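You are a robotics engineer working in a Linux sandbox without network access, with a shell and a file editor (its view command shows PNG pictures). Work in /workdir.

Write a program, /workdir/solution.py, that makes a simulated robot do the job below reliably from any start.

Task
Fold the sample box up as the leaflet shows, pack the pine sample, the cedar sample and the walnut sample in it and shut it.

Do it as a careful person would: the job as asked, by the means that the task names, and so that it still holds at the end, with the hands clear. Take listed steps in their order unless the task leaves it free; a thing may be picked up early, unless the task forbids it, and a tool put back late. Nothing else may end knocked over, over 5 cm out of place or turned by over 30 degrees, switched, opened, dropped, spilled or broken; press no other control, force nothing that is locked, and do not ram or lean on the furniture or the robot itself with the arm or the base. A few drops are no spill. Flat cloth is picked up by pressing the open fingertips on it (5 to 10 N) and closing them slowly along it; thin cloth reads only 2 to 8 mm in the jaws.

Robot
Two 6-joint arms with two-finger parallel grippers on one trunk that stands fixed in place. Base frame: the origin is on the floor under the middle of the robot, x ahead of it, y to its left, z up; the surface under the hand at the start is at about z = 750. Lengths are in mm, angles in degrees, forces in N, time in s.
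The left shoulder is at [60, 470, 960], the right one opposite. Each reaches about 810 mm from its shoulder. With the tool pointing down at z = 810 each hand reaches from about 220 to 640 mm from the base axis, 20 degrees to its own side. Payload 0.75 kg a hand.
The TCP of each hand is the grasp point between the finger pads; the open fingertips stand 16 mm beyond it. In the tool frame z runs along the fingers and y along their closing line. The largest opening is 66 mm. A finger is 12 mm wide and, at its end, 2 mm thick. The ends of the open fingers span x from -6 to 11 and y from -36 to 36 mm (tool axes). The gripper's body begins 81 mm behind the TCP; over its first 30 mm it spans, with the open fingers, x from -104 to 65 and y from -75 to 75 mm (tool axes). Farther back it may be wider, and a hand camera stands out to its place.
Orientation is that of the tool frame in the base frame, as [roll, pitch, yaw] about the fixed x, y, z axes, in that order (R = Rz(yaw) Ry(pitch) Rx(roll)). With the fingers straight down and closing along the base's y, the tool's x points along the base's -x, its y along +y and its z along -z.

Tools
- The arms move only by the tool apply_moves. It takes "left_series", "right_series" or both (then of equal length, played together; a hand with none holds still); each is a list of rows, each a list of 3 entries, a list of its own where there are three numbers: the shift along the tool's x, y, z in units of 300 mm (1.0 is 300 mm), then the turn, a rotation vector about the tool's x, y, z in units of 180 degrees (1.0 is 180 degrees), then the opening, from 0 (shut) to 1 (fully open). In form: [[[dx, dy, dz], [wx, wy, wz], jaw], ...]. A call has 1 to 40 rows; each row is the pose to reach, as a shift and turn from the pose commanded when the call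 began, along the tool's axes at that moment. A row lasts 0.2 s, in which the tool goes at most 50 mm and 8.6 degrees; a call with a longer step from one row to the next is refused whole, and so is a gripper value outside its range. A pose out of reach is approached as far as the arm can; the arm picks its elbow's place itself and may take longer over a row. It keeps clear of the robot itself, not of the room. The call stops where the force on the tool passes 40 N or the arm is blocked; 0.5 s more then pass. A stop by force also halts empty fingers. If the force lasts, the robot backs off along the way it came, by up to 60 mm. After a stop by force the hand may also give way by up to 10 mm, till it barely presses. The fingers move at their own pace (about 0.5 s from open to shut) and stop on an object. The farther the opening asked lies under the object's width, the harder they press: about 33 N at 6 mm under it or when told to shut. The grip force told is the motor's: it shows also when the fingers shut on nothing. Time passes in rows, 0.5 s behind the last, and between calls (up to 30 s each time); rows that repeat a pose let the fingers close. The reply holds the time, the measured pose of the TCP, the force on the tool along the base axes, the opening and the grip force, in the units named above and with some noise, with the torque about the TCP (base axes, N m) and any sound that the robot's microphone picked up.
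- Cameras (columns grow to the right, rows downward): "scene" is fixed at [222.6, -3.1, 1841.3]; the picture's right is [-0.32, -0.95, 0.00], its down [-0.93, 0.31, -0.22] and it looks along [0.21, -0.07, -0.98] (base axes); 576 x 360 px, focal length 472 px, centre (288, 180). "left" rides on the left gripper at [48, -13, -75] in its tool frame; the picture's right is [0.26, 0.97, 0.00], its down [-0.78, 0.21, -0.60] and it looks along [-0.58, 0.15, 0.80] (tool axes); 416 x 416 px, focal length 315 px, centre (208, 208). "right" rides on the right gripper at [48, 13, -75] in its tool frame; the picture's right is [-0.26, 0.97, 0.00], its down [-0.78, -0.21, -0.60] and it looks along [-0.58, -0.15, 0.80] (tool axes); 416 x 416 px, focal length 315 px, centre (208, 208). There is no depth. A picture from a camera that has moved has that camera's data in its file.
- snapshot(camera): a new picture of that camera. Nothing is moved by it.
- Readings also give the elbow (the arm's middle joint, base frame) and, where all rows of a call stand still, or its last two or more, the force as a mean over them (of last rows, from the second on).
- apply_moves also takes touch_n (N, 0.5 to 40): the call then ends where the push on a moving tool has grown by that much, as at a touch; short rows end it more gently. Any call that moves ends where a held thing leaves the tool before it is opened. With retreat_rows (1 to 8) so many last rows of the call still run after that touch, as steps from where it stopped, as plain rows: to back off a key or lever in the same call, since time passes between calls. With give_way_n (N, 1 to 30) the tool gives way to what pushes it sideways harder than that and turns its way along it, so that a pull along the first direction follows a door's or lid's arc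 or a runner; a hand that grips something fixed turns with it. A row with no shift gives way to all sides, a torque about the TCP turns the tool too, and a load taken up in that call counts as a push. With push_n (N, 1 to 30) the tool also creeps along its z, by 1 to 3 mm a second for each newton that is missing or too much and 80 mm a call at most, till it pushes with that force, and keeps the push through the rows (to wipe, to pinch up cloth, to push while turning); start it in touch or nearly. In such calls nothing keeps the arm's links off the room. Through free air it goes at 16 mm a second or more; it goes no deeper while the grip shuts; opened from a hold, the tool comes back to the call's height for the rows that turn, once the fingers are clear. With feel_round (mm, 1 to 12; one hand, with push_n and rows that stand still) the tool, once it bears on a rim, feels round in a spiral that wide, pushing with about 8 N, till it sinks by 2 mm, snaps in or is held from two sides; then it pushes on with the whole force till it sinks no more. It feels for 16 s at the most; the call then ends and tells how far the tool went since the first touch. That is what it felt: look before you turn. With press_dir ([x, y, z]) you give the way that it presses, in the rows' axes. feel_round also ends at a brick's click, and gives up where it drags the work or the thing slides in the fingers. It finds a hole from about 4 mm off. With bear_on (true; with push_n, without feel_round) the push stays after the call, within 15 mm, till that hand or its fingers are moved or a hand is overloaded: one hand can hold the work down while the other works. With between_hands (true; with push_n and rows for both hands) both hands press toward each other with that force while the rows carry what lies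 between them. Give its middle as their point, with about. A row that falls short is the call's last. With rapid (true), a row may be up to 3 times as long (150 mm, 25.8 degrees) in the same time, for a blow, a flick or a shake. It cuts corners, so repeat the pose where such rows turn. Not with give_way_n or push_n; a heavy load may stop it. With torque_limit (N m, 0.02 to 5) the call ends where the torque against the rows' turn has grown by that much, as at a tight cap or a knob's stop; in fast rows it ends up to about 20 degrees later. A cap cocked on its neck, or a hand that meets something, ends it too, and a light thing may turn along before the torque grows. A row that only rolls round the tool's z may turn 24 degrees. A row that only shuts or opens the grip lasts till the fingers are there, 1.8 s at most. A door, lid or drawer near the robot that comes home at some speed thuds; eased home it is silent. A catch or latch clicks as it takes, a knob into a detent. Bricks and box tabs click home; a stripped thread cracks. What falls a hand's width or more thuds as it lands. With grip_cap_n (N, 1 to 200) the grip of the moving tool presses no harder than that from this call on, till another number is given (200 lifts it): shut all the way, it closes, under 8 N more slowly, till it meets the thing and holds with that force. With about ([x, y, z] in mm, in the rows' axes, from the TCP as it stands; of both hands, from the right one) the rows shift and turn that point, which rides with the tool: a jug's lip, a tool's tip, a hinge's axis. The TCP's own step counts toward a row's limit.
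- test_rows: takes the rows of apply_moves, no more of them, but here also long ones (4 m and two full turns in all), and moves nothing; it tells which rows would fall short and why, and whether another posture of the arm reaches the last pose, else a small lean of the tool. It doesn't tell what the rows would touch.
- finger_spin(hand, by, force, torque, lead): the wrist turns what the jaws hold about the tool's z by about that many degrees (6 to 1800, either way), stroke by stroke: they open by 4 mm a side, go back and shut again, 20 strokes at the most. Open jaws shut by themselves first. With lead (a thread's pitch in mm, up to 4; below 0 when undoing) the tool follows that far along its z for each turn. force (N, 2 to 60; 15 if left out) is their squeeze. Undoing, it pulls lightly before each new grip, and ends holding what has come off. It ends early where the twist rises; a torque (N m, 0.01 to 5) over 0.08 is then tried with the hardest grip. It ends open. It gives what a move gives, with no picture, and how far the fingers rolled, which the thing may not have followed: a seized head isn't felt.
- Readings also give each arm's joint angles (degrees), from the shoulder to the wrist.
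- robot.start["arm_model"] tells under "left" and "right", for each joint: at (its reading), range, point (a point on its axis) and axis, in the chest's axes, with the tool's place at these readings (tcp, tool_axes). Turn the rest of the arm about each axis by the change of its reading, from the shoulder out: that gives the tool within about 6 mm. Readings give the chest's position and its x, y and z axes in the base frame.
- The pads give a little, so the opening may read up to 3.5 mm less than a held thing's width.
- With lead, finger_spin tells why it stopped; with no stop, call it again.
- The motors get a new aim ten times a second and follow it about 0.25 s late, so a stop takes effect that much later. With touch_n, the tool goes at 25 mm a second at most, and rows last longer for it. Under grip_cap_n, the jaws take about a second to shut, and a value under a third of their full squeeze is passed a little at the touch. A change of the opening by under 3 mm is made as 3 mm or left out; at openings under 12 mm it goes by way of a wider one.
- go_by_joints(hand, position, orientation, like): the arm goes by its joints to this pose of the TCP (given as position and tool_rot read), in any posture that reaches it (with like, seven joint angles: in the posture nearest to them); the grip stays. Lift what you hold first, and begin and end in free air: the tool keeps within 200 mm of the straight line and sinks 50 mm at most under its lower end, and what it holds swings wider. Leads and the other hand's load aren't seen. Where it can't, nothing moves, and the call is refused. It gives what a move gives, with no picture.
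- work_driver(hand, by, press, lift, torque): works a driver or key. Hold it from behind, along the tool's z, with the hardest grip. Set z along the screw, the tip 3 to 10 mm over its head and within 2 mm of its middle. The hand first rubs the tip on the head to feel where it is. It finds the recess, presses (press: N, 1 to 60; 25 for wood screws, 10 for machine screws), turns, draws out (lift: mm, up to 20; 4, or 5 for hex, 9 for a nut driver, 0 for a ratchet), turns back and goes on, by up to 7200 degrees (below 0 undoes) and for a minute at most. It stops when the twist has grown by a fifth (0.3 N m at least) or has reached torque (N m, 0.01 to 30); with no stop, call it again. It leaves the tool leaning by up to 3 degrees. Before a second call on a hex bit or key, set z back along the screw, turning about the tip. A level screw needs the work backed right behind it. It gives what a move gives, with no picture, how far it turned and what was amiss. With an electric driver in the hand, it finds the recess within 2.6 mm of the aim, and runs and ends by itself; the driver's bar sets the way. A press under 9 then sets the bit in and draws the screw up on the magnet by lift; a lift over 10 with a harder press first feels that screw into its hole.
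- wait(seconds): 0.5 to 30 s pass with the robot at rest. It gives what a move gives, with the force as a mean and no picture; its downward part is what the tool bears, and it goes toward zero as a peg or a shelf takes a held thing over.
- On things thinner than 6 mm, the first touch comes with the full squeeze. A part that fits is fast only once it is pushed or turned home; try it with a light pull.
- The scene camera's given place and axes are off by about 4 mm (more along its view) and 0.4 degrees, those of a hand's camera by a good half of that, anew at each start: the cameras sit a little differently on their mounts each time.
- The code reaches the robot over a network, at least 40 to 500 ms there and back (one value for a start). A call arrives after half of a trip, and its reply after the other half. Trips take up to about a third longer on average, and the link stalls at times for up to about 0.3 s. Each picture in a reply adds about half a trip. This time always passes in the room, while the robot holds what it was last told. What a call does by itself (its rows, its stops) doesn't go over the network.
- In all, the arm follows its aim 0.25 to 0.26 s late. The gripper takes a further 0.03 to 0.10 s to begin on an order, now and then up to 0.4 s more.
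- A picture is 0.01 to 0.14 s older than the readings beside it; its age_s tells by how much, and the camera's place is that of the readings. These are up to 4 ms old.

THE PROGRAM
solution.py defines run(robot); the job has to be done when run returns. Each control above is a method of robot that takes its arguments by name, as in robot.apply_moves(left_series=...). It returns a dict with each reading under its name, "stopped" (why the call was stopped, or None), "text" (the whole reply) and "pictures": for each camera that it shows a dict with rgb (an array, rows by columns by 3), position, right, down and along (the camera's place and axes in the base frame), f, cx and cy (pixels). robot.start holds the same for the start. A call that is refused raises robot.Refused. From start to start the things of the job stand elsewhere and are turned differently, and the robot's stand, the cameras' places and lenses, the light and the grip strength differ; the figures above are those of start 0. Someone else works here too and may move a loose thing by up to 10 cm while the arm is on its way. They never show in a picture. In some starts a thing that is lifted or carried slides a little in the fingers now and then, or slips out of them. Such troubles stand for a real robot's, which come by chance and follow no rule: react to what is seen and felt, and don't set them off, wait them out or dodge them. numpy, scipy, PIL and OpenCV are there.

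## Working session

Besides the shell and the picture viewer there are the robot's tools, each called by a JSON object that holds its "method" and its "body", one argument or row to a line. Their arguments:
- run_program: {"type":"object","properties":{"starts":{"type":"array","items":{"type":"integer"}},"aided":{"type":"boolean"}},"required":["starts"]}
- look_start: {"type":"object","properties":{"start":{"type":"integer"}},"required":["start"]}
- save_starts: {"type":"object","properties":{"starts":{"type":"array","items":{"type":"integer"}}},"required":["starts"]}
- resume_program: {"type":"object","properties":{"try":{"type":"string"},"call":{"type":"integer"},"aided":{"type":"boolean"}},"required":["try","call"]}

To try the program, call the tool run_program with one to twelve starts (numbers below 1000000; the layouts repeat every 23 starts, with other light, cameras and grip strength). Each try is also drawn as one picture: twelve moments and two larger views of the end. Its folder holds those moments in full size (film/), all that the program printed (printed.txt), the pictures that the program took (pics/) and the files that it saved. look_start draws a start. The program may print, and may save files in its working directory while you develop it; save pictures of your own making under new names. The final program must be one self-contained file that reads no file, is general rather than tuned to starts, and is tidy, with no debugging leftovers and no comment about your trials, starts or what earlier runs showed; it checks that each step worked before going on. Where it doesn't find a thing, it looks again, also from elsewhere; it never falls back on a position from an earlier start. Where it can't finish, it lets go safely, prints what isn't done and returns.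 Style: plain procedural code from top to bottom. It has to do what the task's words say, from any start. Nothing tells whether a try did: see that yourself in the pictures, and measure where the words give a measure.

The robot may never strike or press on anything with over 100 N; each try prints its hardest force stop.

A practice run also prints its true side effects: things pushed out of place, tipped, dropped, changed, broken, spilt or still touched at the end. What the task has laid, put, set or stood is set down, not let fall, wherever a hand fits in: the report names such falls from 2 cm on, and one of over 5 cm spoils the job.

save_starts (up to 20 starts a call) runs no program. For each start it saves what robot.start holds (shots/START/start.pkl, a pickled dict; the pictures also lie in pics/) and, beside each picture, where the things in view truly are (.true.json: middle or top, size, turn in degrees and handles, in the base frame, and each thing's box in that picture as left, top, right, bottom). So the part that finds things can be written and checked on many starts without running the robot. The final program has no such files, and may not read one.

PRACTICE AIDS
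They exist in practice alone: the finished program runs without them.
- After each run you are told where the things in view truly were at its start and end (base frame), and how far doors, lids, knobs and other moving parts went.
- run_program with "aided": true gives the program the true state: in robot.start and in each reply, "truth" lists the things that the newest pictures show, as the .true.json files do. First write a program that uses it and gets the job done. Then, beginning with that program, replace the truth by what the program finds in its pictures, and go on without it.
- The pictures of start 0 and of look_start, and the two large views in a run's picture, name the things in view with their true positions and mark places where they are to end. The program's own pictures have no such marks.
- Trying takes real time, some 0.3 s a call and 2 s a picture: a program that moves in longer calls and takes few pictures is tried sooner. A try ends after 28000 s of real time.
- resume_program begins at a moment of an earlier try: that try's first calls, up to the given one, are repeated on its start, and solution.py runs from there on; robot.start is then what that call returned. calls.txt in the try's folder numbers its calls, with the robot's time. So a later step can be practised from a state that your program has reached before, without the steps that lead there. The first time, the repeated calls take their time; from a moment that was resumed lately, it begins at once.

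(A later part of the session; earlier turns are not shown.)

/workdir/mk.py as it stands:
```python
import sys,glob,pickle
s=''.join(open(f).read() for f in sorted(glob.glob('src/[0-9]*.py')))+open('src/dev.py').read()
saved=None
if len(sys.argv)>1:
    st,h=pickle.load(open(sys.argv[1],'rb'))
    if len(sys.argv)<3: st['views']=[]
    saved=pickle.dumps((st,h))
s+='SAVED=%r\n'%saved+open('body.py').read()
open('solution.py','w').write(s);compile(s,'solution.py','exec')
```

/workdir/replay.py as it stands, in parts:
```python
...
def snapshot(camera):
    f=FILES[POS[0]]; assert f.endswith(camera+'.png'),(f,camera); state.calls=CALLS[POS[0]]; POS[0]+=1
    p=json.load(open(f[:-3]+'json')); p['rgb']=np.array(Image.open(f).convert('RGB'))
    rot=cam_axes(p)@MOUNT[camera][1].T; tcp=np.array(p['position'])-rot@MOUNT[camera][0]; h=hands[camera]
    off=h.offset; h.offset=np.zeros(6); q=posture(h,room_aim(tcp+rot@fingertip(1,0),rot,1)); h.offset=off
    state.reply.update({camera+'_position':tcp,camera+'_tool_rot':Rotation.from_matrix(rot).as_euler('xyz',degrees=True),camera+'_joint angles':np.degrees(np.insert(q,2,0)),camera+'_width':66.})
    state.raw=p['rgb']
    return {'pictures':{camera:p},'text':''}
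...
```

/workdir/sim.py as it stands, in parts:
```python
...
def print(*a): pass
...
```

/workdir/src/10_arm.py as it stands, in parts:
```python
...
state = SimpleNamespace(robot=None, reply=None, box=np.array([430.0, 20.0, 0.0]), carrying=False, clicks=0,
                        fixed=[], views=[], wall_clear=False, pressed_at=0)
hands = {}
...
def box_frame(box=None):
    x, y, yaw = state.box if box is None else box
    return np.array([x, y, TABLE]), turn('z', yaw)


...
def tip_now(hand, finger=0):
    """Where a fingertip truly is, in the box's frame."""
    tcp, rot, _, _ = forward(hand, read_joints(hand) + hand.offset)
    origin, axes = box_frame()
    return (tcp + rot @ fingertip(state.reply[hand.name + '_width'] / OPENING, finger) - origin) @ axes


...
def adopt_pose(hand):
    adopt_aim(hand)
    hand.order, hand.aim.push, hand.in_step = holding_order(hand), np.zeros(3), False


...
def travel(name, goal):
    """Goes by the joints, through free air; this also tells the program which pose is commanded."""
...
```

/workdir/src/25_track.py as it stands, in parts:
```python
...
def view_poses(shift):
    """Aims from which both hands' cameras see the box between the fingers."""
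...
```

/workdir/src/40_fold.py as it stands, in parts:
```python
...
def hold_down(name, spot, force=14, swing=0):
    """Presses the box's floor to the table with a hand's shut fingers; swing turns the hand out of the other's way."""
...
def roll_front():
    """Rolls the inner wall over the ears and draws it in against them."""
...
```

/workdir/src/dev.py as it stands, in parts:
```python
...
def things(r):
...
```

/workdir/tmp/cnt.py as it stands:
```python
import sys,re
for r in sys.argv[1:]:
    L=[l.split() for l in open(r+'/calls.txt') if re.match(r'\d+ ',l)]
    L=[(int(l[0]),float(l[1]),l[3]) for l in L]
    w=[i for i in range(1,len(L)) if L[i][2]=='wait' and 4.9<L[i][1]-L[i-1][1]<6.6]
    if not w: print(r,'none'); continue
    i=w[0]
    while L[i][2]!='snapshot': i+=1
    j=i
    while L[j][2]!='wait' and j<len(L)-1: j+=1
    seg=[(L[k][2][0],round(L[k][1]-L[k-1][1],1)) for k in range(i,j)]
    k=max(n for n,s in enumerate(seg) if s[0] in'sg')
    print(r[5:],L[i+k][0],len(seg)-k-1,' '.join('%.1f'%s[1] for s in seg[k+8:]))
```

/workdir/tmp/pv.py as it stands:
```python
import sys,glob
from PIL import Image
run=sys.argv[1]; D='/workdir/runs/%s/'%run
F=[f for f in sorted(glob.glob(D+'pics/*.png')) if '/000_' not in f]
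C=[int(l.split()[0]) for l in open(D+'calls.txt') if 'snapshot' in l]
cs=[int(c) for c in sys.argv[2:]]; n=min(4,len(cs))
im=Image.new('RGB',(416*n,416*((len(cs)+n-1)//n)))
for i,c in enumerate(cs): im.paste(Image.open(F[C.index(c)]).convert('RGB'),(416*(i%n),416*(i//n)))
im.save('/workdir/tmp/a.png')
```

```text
truly, at the start (base frame, mm): sample box middle [467.0, 12.0, 751.0], turned 13.0 degrees; pine sample middle [369.0, -282.0, 763.0], turned -70.0 degrees; sample box inside top [466.0, 13.0, 753.0], turned 13.0 degrees; cedar sample middle [476.0, -330.0, 763.0], turned -95.0 degrees; walnut sample middle [563.0, -276.0, 763.0], turned -79.0 degrees; sample box left side middle [357.0, -14.0, 751.0], turned to 0.0 degrees (shut 90.0, open 0.0); sample box left back ear middle [331.0, 100.0, 751.0], turned to 0.0 degrees (shut 90.0, open 0.0); sample box back wall middle [440.0, 126.0, 751.0], turned to -0.0 degrees (shut 90.0, open 0.0); sample box left front ear middle [384.0, -128.0, 751.0], turned to -0.0 degrees (shut 90.0, open 0.0); sample box front wall middle [493.0, -102.0, 751.0], turned to -0.0 degrees (shut 90.0, open 0.0); sample box left lid wing middle [314.0, 215.0, 751.0], turned to 0.0 degrees (shut 90.0, open 0.0); sample box wall top middle [500.0, -131.0, 751.0], turned to -0.0 degrees (shut 90.0, open 0.0); sample box right side middle [576.0, 37.0, 751.0], turned to 0.0 degrees (shut 90.0, open 0.0); sample box lid middle [414.0, 235.0, 751.0], turned to 0.0 degrees (shut 90.0, open 0.0); sample box right back ear middle [549.0, 151.0, 751.0], turned to 0.0 degrees (shut 90.0, open 0.0); sample box inner wall middle [506.0, -158.0, 751.0], turned to 0.0 degrees (shut 90.0, open 0.0)
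truly, at the end (base frame, mm): sample box wall top middle [401.0, -46.0, 802.0], turned to 91.2 degrees (shut 90.0, open 0.0); sample box front wall middle [401.0, -50.0, 777.0], turned to 89.5 degrees (shut 90.0, open 0.0); sample box lid flap middle [401.0, -39.0, 782.0], turned to 86.0 degrees (shut 90.0, open 0.0); sample box inner wall middle [401.0, -43.0, 777.0], turned to 89.3 degrees (shut 90.0, open 0.0); sample box lid middle [400.0, 49.0, 803.0], turned to 92.4 degrees (shut 90.0, open 0.0); sample box right lid wing middle [483.0, 46.0, 783.0], turned to 88.1 degrees (shut 90.0, open 0.0); sample box right side middle [487.0, 42.0, 777.0], turned to 89.9 degrees (shut 90.0, open 0.0); sample box left lid wing middle [318.0, 46.0, 783.0], turned to 88.0 degrees (shut 90.0, open 0.0); sample box left side middle [314.0, 42.0, 777.0], turned to 89.9 degrees (shut 90.0, open 0.0); sample box back wall middle [400.0, 135.0, 777.0], turned to 87.5 degrees (shut 90.0, open 0.0); leaflet middle [755.0, 35.0, 883.0], turned -94.0 degrees
truly, parts that move: sample box left side turns from 90 (shut) to 0 (open) degrees: 0 at the start, 0 to 160.8 on the way, 89.9 at the end; sample box left back ear turns from 90 (shut) to 0 (open) degrees: 0 at the start, -78.3 to 158.7 on the way, 89.5 at the end; sample box back wall turns from 90 (shut) to 0 (open) degrees: -0 at the start, -1.7 to 90.6 on the way, 87.5 at the end; sample box left front ear turns from 90 (shut) to 0 (open) degrees: -0 at the start, -78.3 to 149.6 on the way, 89.6 at the end; sample box front wall turns from 90 (shut) to 0 (open) degrees: -0 at the start, -0.1 to 90.8 on the way, 89.5 at the end; sample box left lid wing turns from 90 (shut) to 0 (open) degrees: 0 at the start, 0 to 150.5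 on the way, 88 at the end; sample box wall top turns from 90 (shut) to 0 (open) degrees: -0 at the start, -0 to 96.3 on the way, 91.2 at the end; sample box right side turns from 90 (shut) to 0 (open) degrees: 0 at the start, 0 to 161.2 on the way, 89.9 at the end
The box is folded, packed and shut.

start 578: the program ran to its end; ended at 806 s after 412 calls; force stops 0; side effects: none; picture: runs/132_start578/film.png
truly, at the start (base frame, mm): sample box middle [401.0, 5.0, 751.0], turned -13.0 degrees; pine sample middle [365.0, -332.0, 763.0], turned -92.0 degrees; sample box inside top [402.0, 7.0, 753.0], turned -13.0 degrees; cedar sample middle [447.0, -291.0, 763.0], turned -92.0 degrees; walnut sample middle [576.0, -228.0, 763.0], turned -76.0 degrees; sample box left side middle [292.0, 29.0, 751.0], turned to 0.0 degrees (shut 90.0, open 0.0); sample box left back ear middle [318.0, 143.0, 751.0], turned to 0.0 degrees (shut 90.0, open 0.0); sample box back wall middle [427.0, 119.0, 751.0], turned to -0.0 degrees (shut 90.0, open 0.0); sample box left front ear middle [266.0, -85.0, 751.0], turned to -0.0 degrees (shut 90.0, open 0.0); sample box front wall middle [376.0, -110.0, 751.0], turned to -0.0 degrees (shut 90.0, open 0.0); sample box right side middle [511.0, -20.0, 751.0], turned to 0.0 degrees (shut 90.0, open 0.0); sample box wall top middle [369.0, -138.0, 751.0], turned to -0.0 degrees (shut 90.0, open 0.0); sample box right back ear middle [536.0, 94.0, 751.0], turned to 0.0 degrees (shut 90.0, open 0.0); sample box inner wall middle [363.0, -165.0, 751.0], turned to 0.0 degrees (shut 90.0, open 0.0); sample box left lid wing middle [353.0, 254.0, 751.0], turned to 0.0 degrees (shut 90.0, open 0.0); sample box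 lid middle [452.0, 229.0, 751.0], turned to 0.0 degrees (shut 90.0, open 0.0)
truly, at the end (base frame, mm): sample box wall top middle [395.0, -44.0, 802.0], turned to 90.6 degrees (shut 90.0, open 0.0); sample box front wall middle [395.0, -47.0, 777.0], turned to 89.5 degrees (shut 90.0, open 0.0); sample box inner wall middle [395.0, -40.0, 777.0], turned to 89.1 degrees (shut 90.0, open 0.0); sample box lid flap middle [395.0, -36.0, 776.0], turned to 85.2 degrees (shut 90.0, open 0.0); sample box lid middle [395.0, 52.0, 800.0], turned to 93.9 degrees (shut 90.0, open 0.0); sample box right lid wing middle [477.0, 49.0, 780.0], turned to 88.9 degrees (shut 90.0, open 0.0); sample box right side middle [482.0, 45.0, 777.0], turned to 89.9 degrees (shut 90.0, open 0.0); sample box left lid wing middle [312.0, 49.0, 780.0], turned to 88.4 degrees (shut 90.0, open 0.0); sample box left side middle [308.0, 45.0, 777.0], turned to 89.9 degrees (shut 90.0, open 0.0); sample box back wall middle [395.0, 137.0, 777.0], turned to 87.8 degrees (shut 90.0, open 0.0)
truly, parts that move: sample box left side turns from 90 (shut) to 0 (open) degrees: 0 at the start, 0 to 161.3 on the way, 89.9 at the end; sample box left back ear turns from 90 (shut) to 0 (open) degrees: 0 at the start, -78.9 to 158 on the way, 91.1 at the end; sample box back wall turns from 90 (shut) to 0 (open) degrees: -0 at the start, -0.5 to 90.6 on the way, 87.8 at the end; sample box left front ear turns from 90 (shut) to 0 (open) degrees: -0 at the start, -78.9 to 149.7 on the way, 89.6 at the end; sample box front wall turns from 90 (shut) to 0 (open) degrees: -0 at the start, -0.1 to 90.8 on the way, 89.5 at the end; sample box right side turns from 90 (shut) to 0 (open) degrees: 0 at the start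, 0 to 160.9 on the way, 89.9 at the end; sample box wall top turns from 90 (shut) to 0 (open) degrees: -0 at the start, -0 to 96.9 on the way, 90.6 at the end; sample box right back ear turns from 90 (shut) to 0 (open) degrees: 0 at the start, -78.6 to 163.9 on the way, 91.2 at the end
The box is folded, packed and shut.

start 595: the program ran to its end; ended at 952 s after 438 calls; force stops 0; side effects: none; picture: runs/132_start595/film.png
truly, at the start (base frame, mm): sample box middle [392.0, 29.0, 751.0], turned 5.0 degrees; pine sample middle [394.0, -252.0, 763.0], turned -98.0 degrees; sample box inside top [391.0, 30.0, 753.0], turned 5.0 degrees; cedar sample middle [494.0, -246.0, 763.0], turned -91.0 degrees; walnut sample middle [588.0, -267.0, 763.0], turned -116.0 degrees; sample box left side middle [280.0, 18.0, 751.0], turned to 0.0 degrees (shut 90.0, open 0.0); sample box back wall middle [381.0, 145.0, 751.0], turned to -0.0 degrees (shut 90.0, open 0.0); sample box left back ear middle [269.0, 134.0, 751.0], turned to 0.0 degrees (shut 90.0, open 0.0); sample box front wall middle [402.0, -88.0, 751.0], turned to -0.0 degrees (shut 90.0, open 0.0); sample box right side middle [503.0, 39.0, 751.0], turned to 0.0 degrees (shut 90.0, open 0.0); sample box left front ear middle [291.0, -99.0, 751.0], turned to -0.0 degrees (shut 90.0, open 0.0); sample box wall top middle [405.0, -117.0, 751.0], turned to -0.0 degrees (shut 90.0, open 0.0); sample box right back ear middle [492.0, 155.0, 751.0], turned to 0.0 degrees (shut 90.0, open 0.0); sample box inner wall middle [408.0, -145.0, 751.0], turned to -0.0 degrees (shut 90.0, open 0.0); sample box right front ear middle [514.0, -78.0, 751.0], turned to -0.0 degrees (shut 90.0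, open 0.0); sample box lid middle [371.0, 257.0, 751.0], turned to 0.0 degrees (shut 90.0, open 0.0)
truly, at the end (base frame, mm): sample box wall top middle [401.0, -49.0, 802.0], turned to 90.7 degrees (shut 90.0, open 0.0); sample box front wall middle [401.0, -52.0, 777.0], turned to 89.5 degrees (shut 90.0, open 0.0); sample box inner wall middle [401.0, -45.0, 777.0], turned to 89.0 degrees (shut 90.0, open 0.0); sample box lid flap middle [401.0, -41.0, 776.0], turned to 84.9 degrees (shut 90.0, open 0.0); sample box lid middle [402.0, 47.0, 800.0], turned to 94.2 degrees (shut 90.0, open 0.0); sample box right lid wing middle [484.0, 44.0, 780.0], turned to 88.6 degrees (shut 90.0, open 0.0); sample box right side middle [488.0, 39.0, 777.0], turned to 89.9 degrees (shut 90.0, open 0.0); sample box left lid wing middle [319.0, 44.0, 780.0], turned to 88.5 degrees (shut 90.0, open 0.0); sample box left side middle [315.0, 40.0, 777.0], turned to 89.9 degrees (shut 90.0, open 0.0); sample box back wall middle [402.0, 132.0, 777.0], turned to 87.6 degrees (shut 90.0, open 0.0)
truly, parts that move: sample box left side turns from 90 (shut) to 0 (open) degrees: 0 at the start, 0 to 161.2 on the way, 89.9 at the end; sample box back wall turns from 90 (shut) to 0 (open) degrees: -0 at the start, -0.8 to 90.6 on the way, 87.6 at the end; sample box left back ear turns from 90 (shut) to 0 (open) degrees: 0 at the start, -78.9 to 158.8 on the way, 89.5 at the end; sample box front wall turns from 90 (shut) to 0 (open) degrees: -0 at the start, -0.1 to 90.8 on the way, 89.5 at the end; sample box right side turns from 90 (shut) to 0 (open) degrees: 0 at the start, 0 to 160.9 on the way, 89.9 at the end; sample box left front ear turns from 90 (shut) to 0 (open) degrees: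 -0 at the start, -78.9 to 152.2 on the way, 89.6 at the end; sample box wall top turns from 90 (shut) to 0 (open) degrees: -0 at the start, -0 to 96 on the way, 90.7 at the end; sample box right back ear turns from 90 (shut) to 0 (open) degrees: 0 at the start, -78.6 to 162.4 on the way, 89.6 at the end
The box is folded, packed and shut.
```

{"method": "save_starts", "body": {
  "starts": [569,570,571,573]
}}

```text
shots/569: start.pkl, pics/000_scene.true.json, pics/000_right.true.json, pics/000_left.true.json
shots/570: start.pkl, pics/000_scene.true.json, pics/000_right.true.json, pics/000_left.true.json
shots/571: start.pkl, pics/000_scene.true.json, pics/000_right.true.json, pics/000_left.true.json
shots/573: start.pkl, pics/000_scene.true.json, pics/000_right.true.json, pics/000_left.true.json
```

```bash
cd /workdir; (timeout 100 python3 replay.py 132_start570 > tmp/r570.txt 2>&1 &  timeout 100 python3 replay.py 132_start573 > tmp/r573.txt 2>&1 & wait); cut -c1-160 tmp/r570.txt; cut -c1-160 tmp/r573.txt; python3 tmp/cnt.py runs/132_start569 runs/132_start570 runs/132_start571 runs/132_start567 runs/132_start568 runs/132_start595
```

```text
32  0.94 [417.2   9.  -22.2] 
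   slide [-0.7 45.4 13.1]
40 rtfs 0.93 [423.7  56.2  -9.5] 
   slide [-7.7 29.8  9.5]
48 rtfs 0.94 [421.7  85.5  -1.2] 
69 rtfs 0.92 [417.3  84.7  -0. ] fs=96 ffe=-44 fbe=-43
88 rtns 0.93 [417.3  84.3   0.1] ns=95 nfe=-45 nbe=-44
106 ftnbe 0.91 [419.  84.  -0.] ns=85 nfe=-22 nbe=93
121 ftfbe 0.90 [418.5  81.1   1. ] fs=89 ffe=-23 fbe=93
140 ftnfe 0.90 [416.2  81.4   0.4] nfe=91
155 ftffe 0.90 [416.6  83.   -0.1] ffe=96
176 rtfw 0.87 [418.7  82.2   0.4] fw=55 iw=2
222 ltfw 0.87 [426.6  83.4   0.7] ns=89 ffe=90 nfe=86 nbe=90 fw=51 iw=42
   slide [-10.6   2.6  -0.7]
230 ltfw 0.88 [413.9  78.6  -0.9] fs=91 ffe=87 fw=37 iw=51
   slide [2.1 7.4 0.9]
238 ltfw 0.88 [416.2  80.1  -1.1] ffe=89
280 ltfw 0.87 [436.7  86.9  -3.2] nfe=94 nbe=88 fw=49
   slide [-20.7  -0.9   3.2]
288 ltfw 0.86 [414.   79.7  -1.9] nfe=89 fw=35 iw=55
   slide [2.  6.3 1.9]
296 ltfw 0.89 [416.1  80.   -2. ] fw=39 iw=50
341 ltfw 0.87 [439.   84.4  -5.8] ffe=92 fw=48
   slide [-23.    1.6   5.8]
349 ltfw 0.89 [417.9  78.9  -2.2] fw=37
   slide [-1.9  7.1  2.2]
357 ltfw 0.88 [416.9  81.2  -1.4] nfe=94
406 ltfw 0.88 [439.8 101.6  -6.8] ns=77 nfe=89 fw=47 iw=41
   slide [-23.8 -15.6   6.8]
414 ltfw 0.89 [416.8  83.7  -3.4] fw=37 iw=47
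   slide [-0.8  2.3  3.4]
422 ltfw 0.88 [419.   81.6  -4.5] iw=50
   slide [-3.   4.4  4.5]
430 ltfw 0.88 [420.2  83.2  -3.6] ffe=90 nfe=87
   slide [-4.2  2.8  3.6]
438 ltfw 0.88 [416.4  82.   -2.2] nfe=89
482 ltfw 0.87 [436.4  88.8  -6. ] ns=91 fw=48
END Trouble('locking the front wall did not work')
32  0.93 [480.6  23.3   8.4] 
   slide [-41.4  40.2  -5.4]
40 rtfs 0.94 [445.3  61.8   5.1] 
   slide [-29.3  24.2  -5.1]
48 rtfs 0.93 [423.1  82.5   2.3] 
   slide [-7.1  3.5 -2.3]
56 rtfs 0.94 [419.8  83.5   0.9] 
77 rtfs 0.93 [416.8  83.    1.8] fs=96 ffe=-44 fbe=-43
95 rtns 0.93 [416.8  83.9   1.8] 
113 rtns 0.93 [416.3  85.    1.9] 
131 rtns 0.93 [412.4  83.1   1.8] ns=8 nfe=-6 nbe=-3
149 rtns 0.92 [411.   81.1   1.2] ns=5 nfe=-3 nbe=0
167 rtns 0.91 [415.9  80.    0.9] ns=17 nfe=-6 nbe=-4
END Trouble('raising the near side did not work')
132_start569 268 4 
132_start570 481 0 
132_start571 243 5 
132_start567 205 4 
132_start568 216 5 
132_start595 199 7 
```

View /workdir/runs/132_start573/film.png

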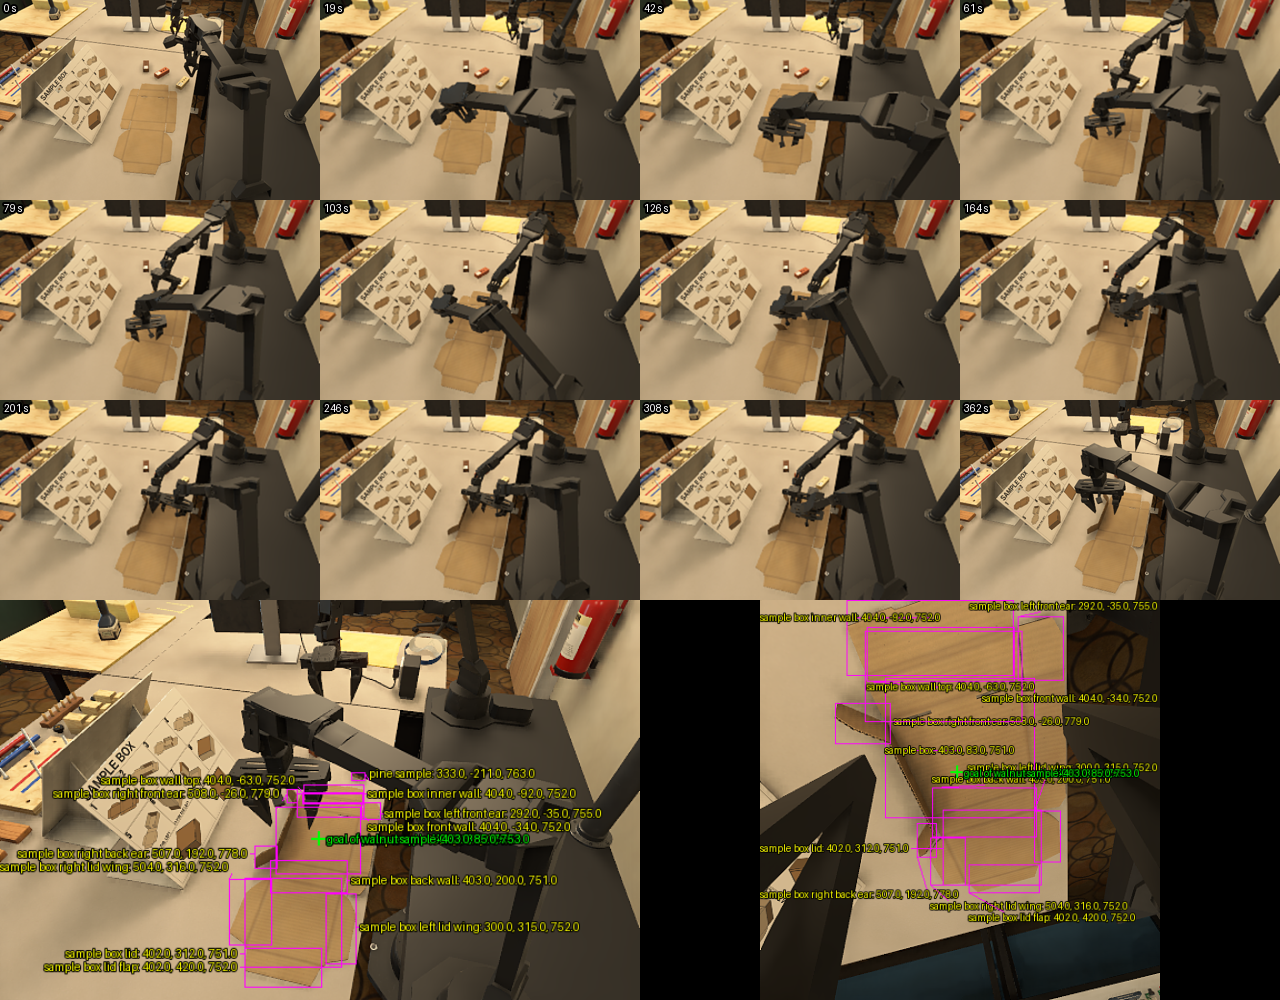

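```bash
cd /workdir && python3 tmp/pv.py 132_start570 175 176 221 222 && cat > body.py <<'E'
def job():
    state.verbose=False
    for m in hands: adopt_pose(hands[m]); travel(m,view_poses(0)[m])
    M=move; state.clicks=0; n=[0]
    def show(tag):
        T=things(state.robot.snapshot(camera='scene'))
        if not all(k in T for k in('front wall','wall top','inner wall','sample box')): T.update(things(state.robot.snapshot(camera='right')))
        a={k:T.get(k,{}).get('now',np.nan) for k in('front wall','wall top','inner wall','left side','right side','left front ear','right front ear')}; b=T.get('sample box')
        F=lambda n:(np.array(state.reply[n+'_force'])@box_frame()[1]).round().astype(int)
        print(state.calls,tag[:5],'r',tip_now(hands['right'],1).round(),tip_now(hands['right'],-1).round(),F('right'),'w%.1f'%(state.reply['right_width']),*a.values(),'box',np.array([*b['centre'][:2],b['yaw']])-state.box if b else '','c',state.clicks)
    def spy(**k):
        who=sys._getframe(1).f_code.co_name
        if who=='roll_front' and isinstance(k['right'],list) and len(k['right'])==3:
            for g in k['right']: M(**{**k,'right':g,'rest':0}); show(who)
            return
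        M(**k)
        if who in('roll_front',): show(who)
    globals().update(move=spy)
    show('start'); hold_down('left', (0, 74), 20); roll_front()
E
python3 mk.py runs/132_start570/state_176.pkl
```

```text
(no output)
```

View /workdir/tmp/a.png

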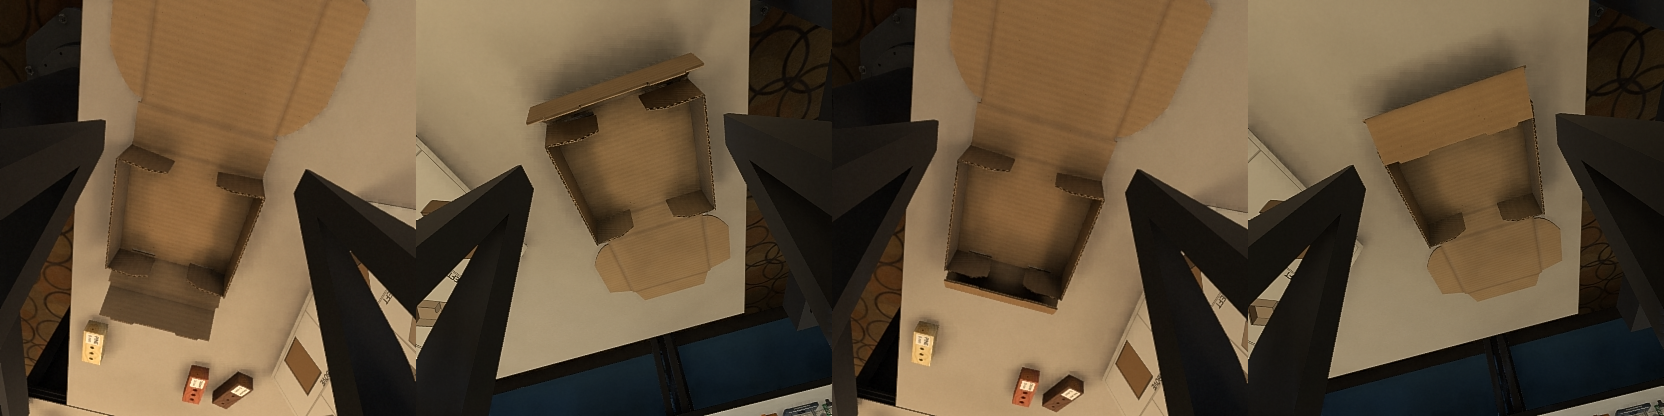

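{"method": "resume_program", "body": {
  "try": "132_start570",
  "call": 176,
  "aided": true
}}

```text
start 570: the program ran to its end; ended at 406 s after 22 calls; force stops 0; side effects: sample box is still touched; sample box front is still touched; sample box inner is still touched; picture: runs/134_start570/film.png
truly, at the start (base frame, mm): sample box middle [420.0, 11.0, 751.0], turned -22.0 degrees; pine sample middle [316.0, -256.0, 763.0], turned -90.0 degrees; sample box inside top [420.0, 13.0, 753.0], turned -22.0 degrees; cedar sample middle [536.0, -317.0, 763.0], turned -87.0 degrees; walnut sample middle [613.0, -306.0, 763.0], turned -107.0 degrees; sample box inner wall middle [354.0, -151.0, 751.0], turned to 0.0 degrees (shut 90.0, open 0.0); sample box right front ear middle [480.0, -140.0, 751.0], turned to -0.0 degrees (shut 90.0, open 0.0); sample box wall top middle [365.0, -124.0, 751.0], turned to -0.0 degrees (shut 90.0, open 0.0); sample box left side middle [315.0, 53.0, 751.0], turned to 0.0 degrees (shut 90.0, open 0.0); sample box front wall middle [376.0, -98.0, 751.0], turned to -0.0 degrees (shut 90.0, open 0.0); sample box left front ear middle [272.0, -56.0, 751.0], turned to -0.0 degrees (shut 90.0, open 0.0); sample box left back ear middle [359.0, 161.0, 751.0], turned to 0.0 degrees (shut 90.0, open 0.0); sample box back wall middle [463.0, 120.0, 751.0], turned to -0.0 degrees (shut 90.0, open 0.0); sample box right side middle [524.0, -31.0, 751.0], turned to 0.0 degrees (shut 90.0, open 0.0); sample box left lid wing middle [412.0, 265.0, 751.0], turned to 0.0 degrees (shut 90.0, open 0.0); sample box right back ear middle [567.0, 78.0, 751.0], turned to 0.0 degrees (shut 90.0, open 0.0)
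truly, at the end (base frame, mm): sample box middle [419.0, 82.0, 753.0], turned 0.0 degrees; pine sample middle [316.0, -256.0, 763.0], turned -90.0 degrees; sample box inside top [419.0, 84.0, 754.0], turned 0.0 degrees; cedar sample middle [536.0, -317.0, 763.0], turned -87.0 degrees; walnut sample middle [613.0, -306.0, 763.0], turned -107.0 degrees; sample box front wall middle [419.0, -9.0, 780.0], turned to 90.0 degrees (shut 90.0, open 0.0); sample box inner wall middle [419.0, 6.0, 790.0], turned to 129.5 degrees (shut 90.0, open 0.0); sample box wall top middle [419.0, -7.0, 809.0], turned to 19.2 degrees (shut 90.0, open 0.0); sample box back wall middle [419.0, 199.0, 751.0], turned to 0.9 degrees (shut 90.0, open 0.0); sample box left front ear middle [360.0, -6.0, 781.0], turned to 89.6 degrees (shut 90.0, open 0.0); sample box left back ear middle [359.0, 168.0, 778.0], turned to 95.0 degrees (shut 90.0, open 0.0); sample box right back ear middle [477.0, 168.0, 777.0], turned to 95.3 degrees (shut 90.0, open 0.0); sample box left side middle [331.0, 82.0, 778.0], turned to 87.2 degrees (shut 90.0, open 0.0); sample box right side middle [505.0, 83.0, 778.0], turned to 89.5 degrees (shut 90.0, open 0.0); sample box lid middle [418.0, 311.0, 752.0], turned to -0.1 degrees (shut 90.0, open 0.0); sample box left lid wing middle [317.0, 315.0, 752.0], turned to 0.2 degrees (shut 90.0, open 0.0)
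truly, parts that move: sample box inner wall turns from 90 (shut) to 0 (open) degrees: 0 at the start, 0 to 129.5 on the way, 129.5 at the end; sample box right front ear turns from 90 (shut) to 0 (open) degrees: -0 at the start, -78.1 to 162.9 on the way, 90.7 at the end; sample box wall top turns from 90 (shut) to 0 (open) degrees: -0 at the start, -0 to 37.5 on the way, 19.2 at the end; sample box left side turns from 90 (shut) to 0 (open) degrees: 0 at the start, 0 to 161.3 on the way, 87.2 at the end; sample box front wall turns from 90 (shut) to 0 (open) degrees: -0 at the start, -0.1 to 90.7 on the way, 90 at the end; sample box left front ear turns from 90 (shut) to 0 (open) degrees: -0 at the start, -78.9 to 150.2 on the way, 89.6 at the end; sample box left back ear turns from 90 (shut) to 0 (open) degrees: 0 at the start, -78.9 to 160.7 on the way, 95 at the end; sample box back wall turns from 90 (shut) to 0 (open) degrees: -0 at the start, -0.2 to 2.7 on the way, 0.9 at the end
179 start r [ -29. -199.  275.] [  37. -199.  267.] [-12 -10  -6] w66.0 46.6 5.3 29.9 nan nan 88.8 96.3 box [1.3 1.8 0.6] c 0
184 roll_ r [   1. -173.   69.] [   2. -233.   41.] [1 0 3] w66.0 46.3 5.3 29.8 86.1 89.4 88.8 96.3 box [2.3 0.8 0.6] c 0
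186 roll_ r [  3. -79.  71.] [   3. -138.   43.] [ -9 -11   4] w65.6 90.6 11.5 42.5 86.1 89.4 91.1 96.3 box [2.3 0.8 0.6] c 0
188 roll_ r [  5. -65.  57.] [   5. -124.   29.] [ -7 -10   6] w66.0 90.7 33.9 63.1 86.0 89.4 94.8 96.3 box [2.3 0.8 0.6] c 0
190 roll_ r [  4. -65.  46.] [   4. -108.   26.] [-6 -8  7] w48.1 90.6 37.5 81.5 86.0 89.4 91.4 96.3 box [2.3 0.8 0.6] c 0
192 roll_ r [  1. -67.  29.] [   1. -101.   18.] [-6 -8  4] w35.9 88.6 35.4 110.4 86.5 89.5 89.4 91.4 box [2.3 0.8 0.6] c 0
194 roll_ r [ -3. -64.  17.] [ -3. -95.  17.] [ -6 -11   3] w30.5 89.4 32.4 118.0 86.7 89.5 89.5 91.0 box [2.3 0.8 0.6] c 0
196 roll_ r [ -2. -62.   8.] [ -2. -98.  13.] [ -7 -14   1] w36.6 88.0 24.5 115.2 87.0 89.5 89.4 91.0 box [2.3 0.8 0.6] c 0
198 roll_ r [ -5. -69.   7.] [ -5. -96.  11.] [ 5 12 -6] w28.0 90.0 19.2 129.5 87.2 89.5 89.6 90.7 box [ 0.3 -0.2 -0.4] c 0
```

```bash
cd /workdir && ls src && cat body.py && cat mk.py
```

```text
10_arm.py
15_box.py
20_see.py
25_track.py
30_cal.py
40_fold.py
50_lid.py
55_find.py
60_pack.py
70_run.py
dev.py
def job():
    state.verbose=False
    for m in hands: adopt_pose(hands[m]); travel(m,view_poses(0)[m])
    M=move; state.clicks=0; n=[0]
    def show(tag):
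        T=things(state.robot.snapshot(camera='scene'))
        if not all(k in T for k in('front wall','wall top','inner wall','sample box')): T.update(things(state.robot.snapshot(camera='right')))
        a={k:T.get(k,{}).get('now',np.nan) for k in('front wall','wall top','inner wall','left side','right side','left front ear','right front ear')}; b=T.get('sample box')
        F=lambda n:(np.array(state.reply[n+'_force'])@box_frame()[1]).round().astype(int)
        print(state.calls,tag[:5],'r',tip_now(hands['right'],1).round(),tip_now(hands['right'],-1).round(),F('right'),'w%.1f'%(state.reply['right_width']),*a.values(),'box',np.array([*b['centre'][:2],b['yaw']])-state.box if b else '','c',state.clicks)
    def spy(**k):
        who=sys._getframe(1).f_code.co_name
        if who=='roll_front' and isinstance(k['right'],list) and len(k['right'])==3:
            for g in k['right']: M(**{**k,'right':g,'rest':0}); show(who)
            return
        M(**k)
        if who in('roll_front',): show(who)
    globals().update(move=spy)
    show('start'); hold_down('left', (0, 74), 20); roll_front()
import sys,glob,pickle
s=''.join(open(f).read() for f in sorted(glob.glob('src/[0-9]*.py')))+open('src/dev.py').read()
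saved=None
if len(sys.argv)>1:
    st,h=pickle.load(open(sys.argv[1],'rb'))
    if len(sys.argv)<3: st['views']=[]
    saved=pickle.dumps((st,h))
s+='SAVED=%r\n'%saved+open('body.py').read()
open('solution.py','w').write(s);compile(s,'solution.py','exec')
```

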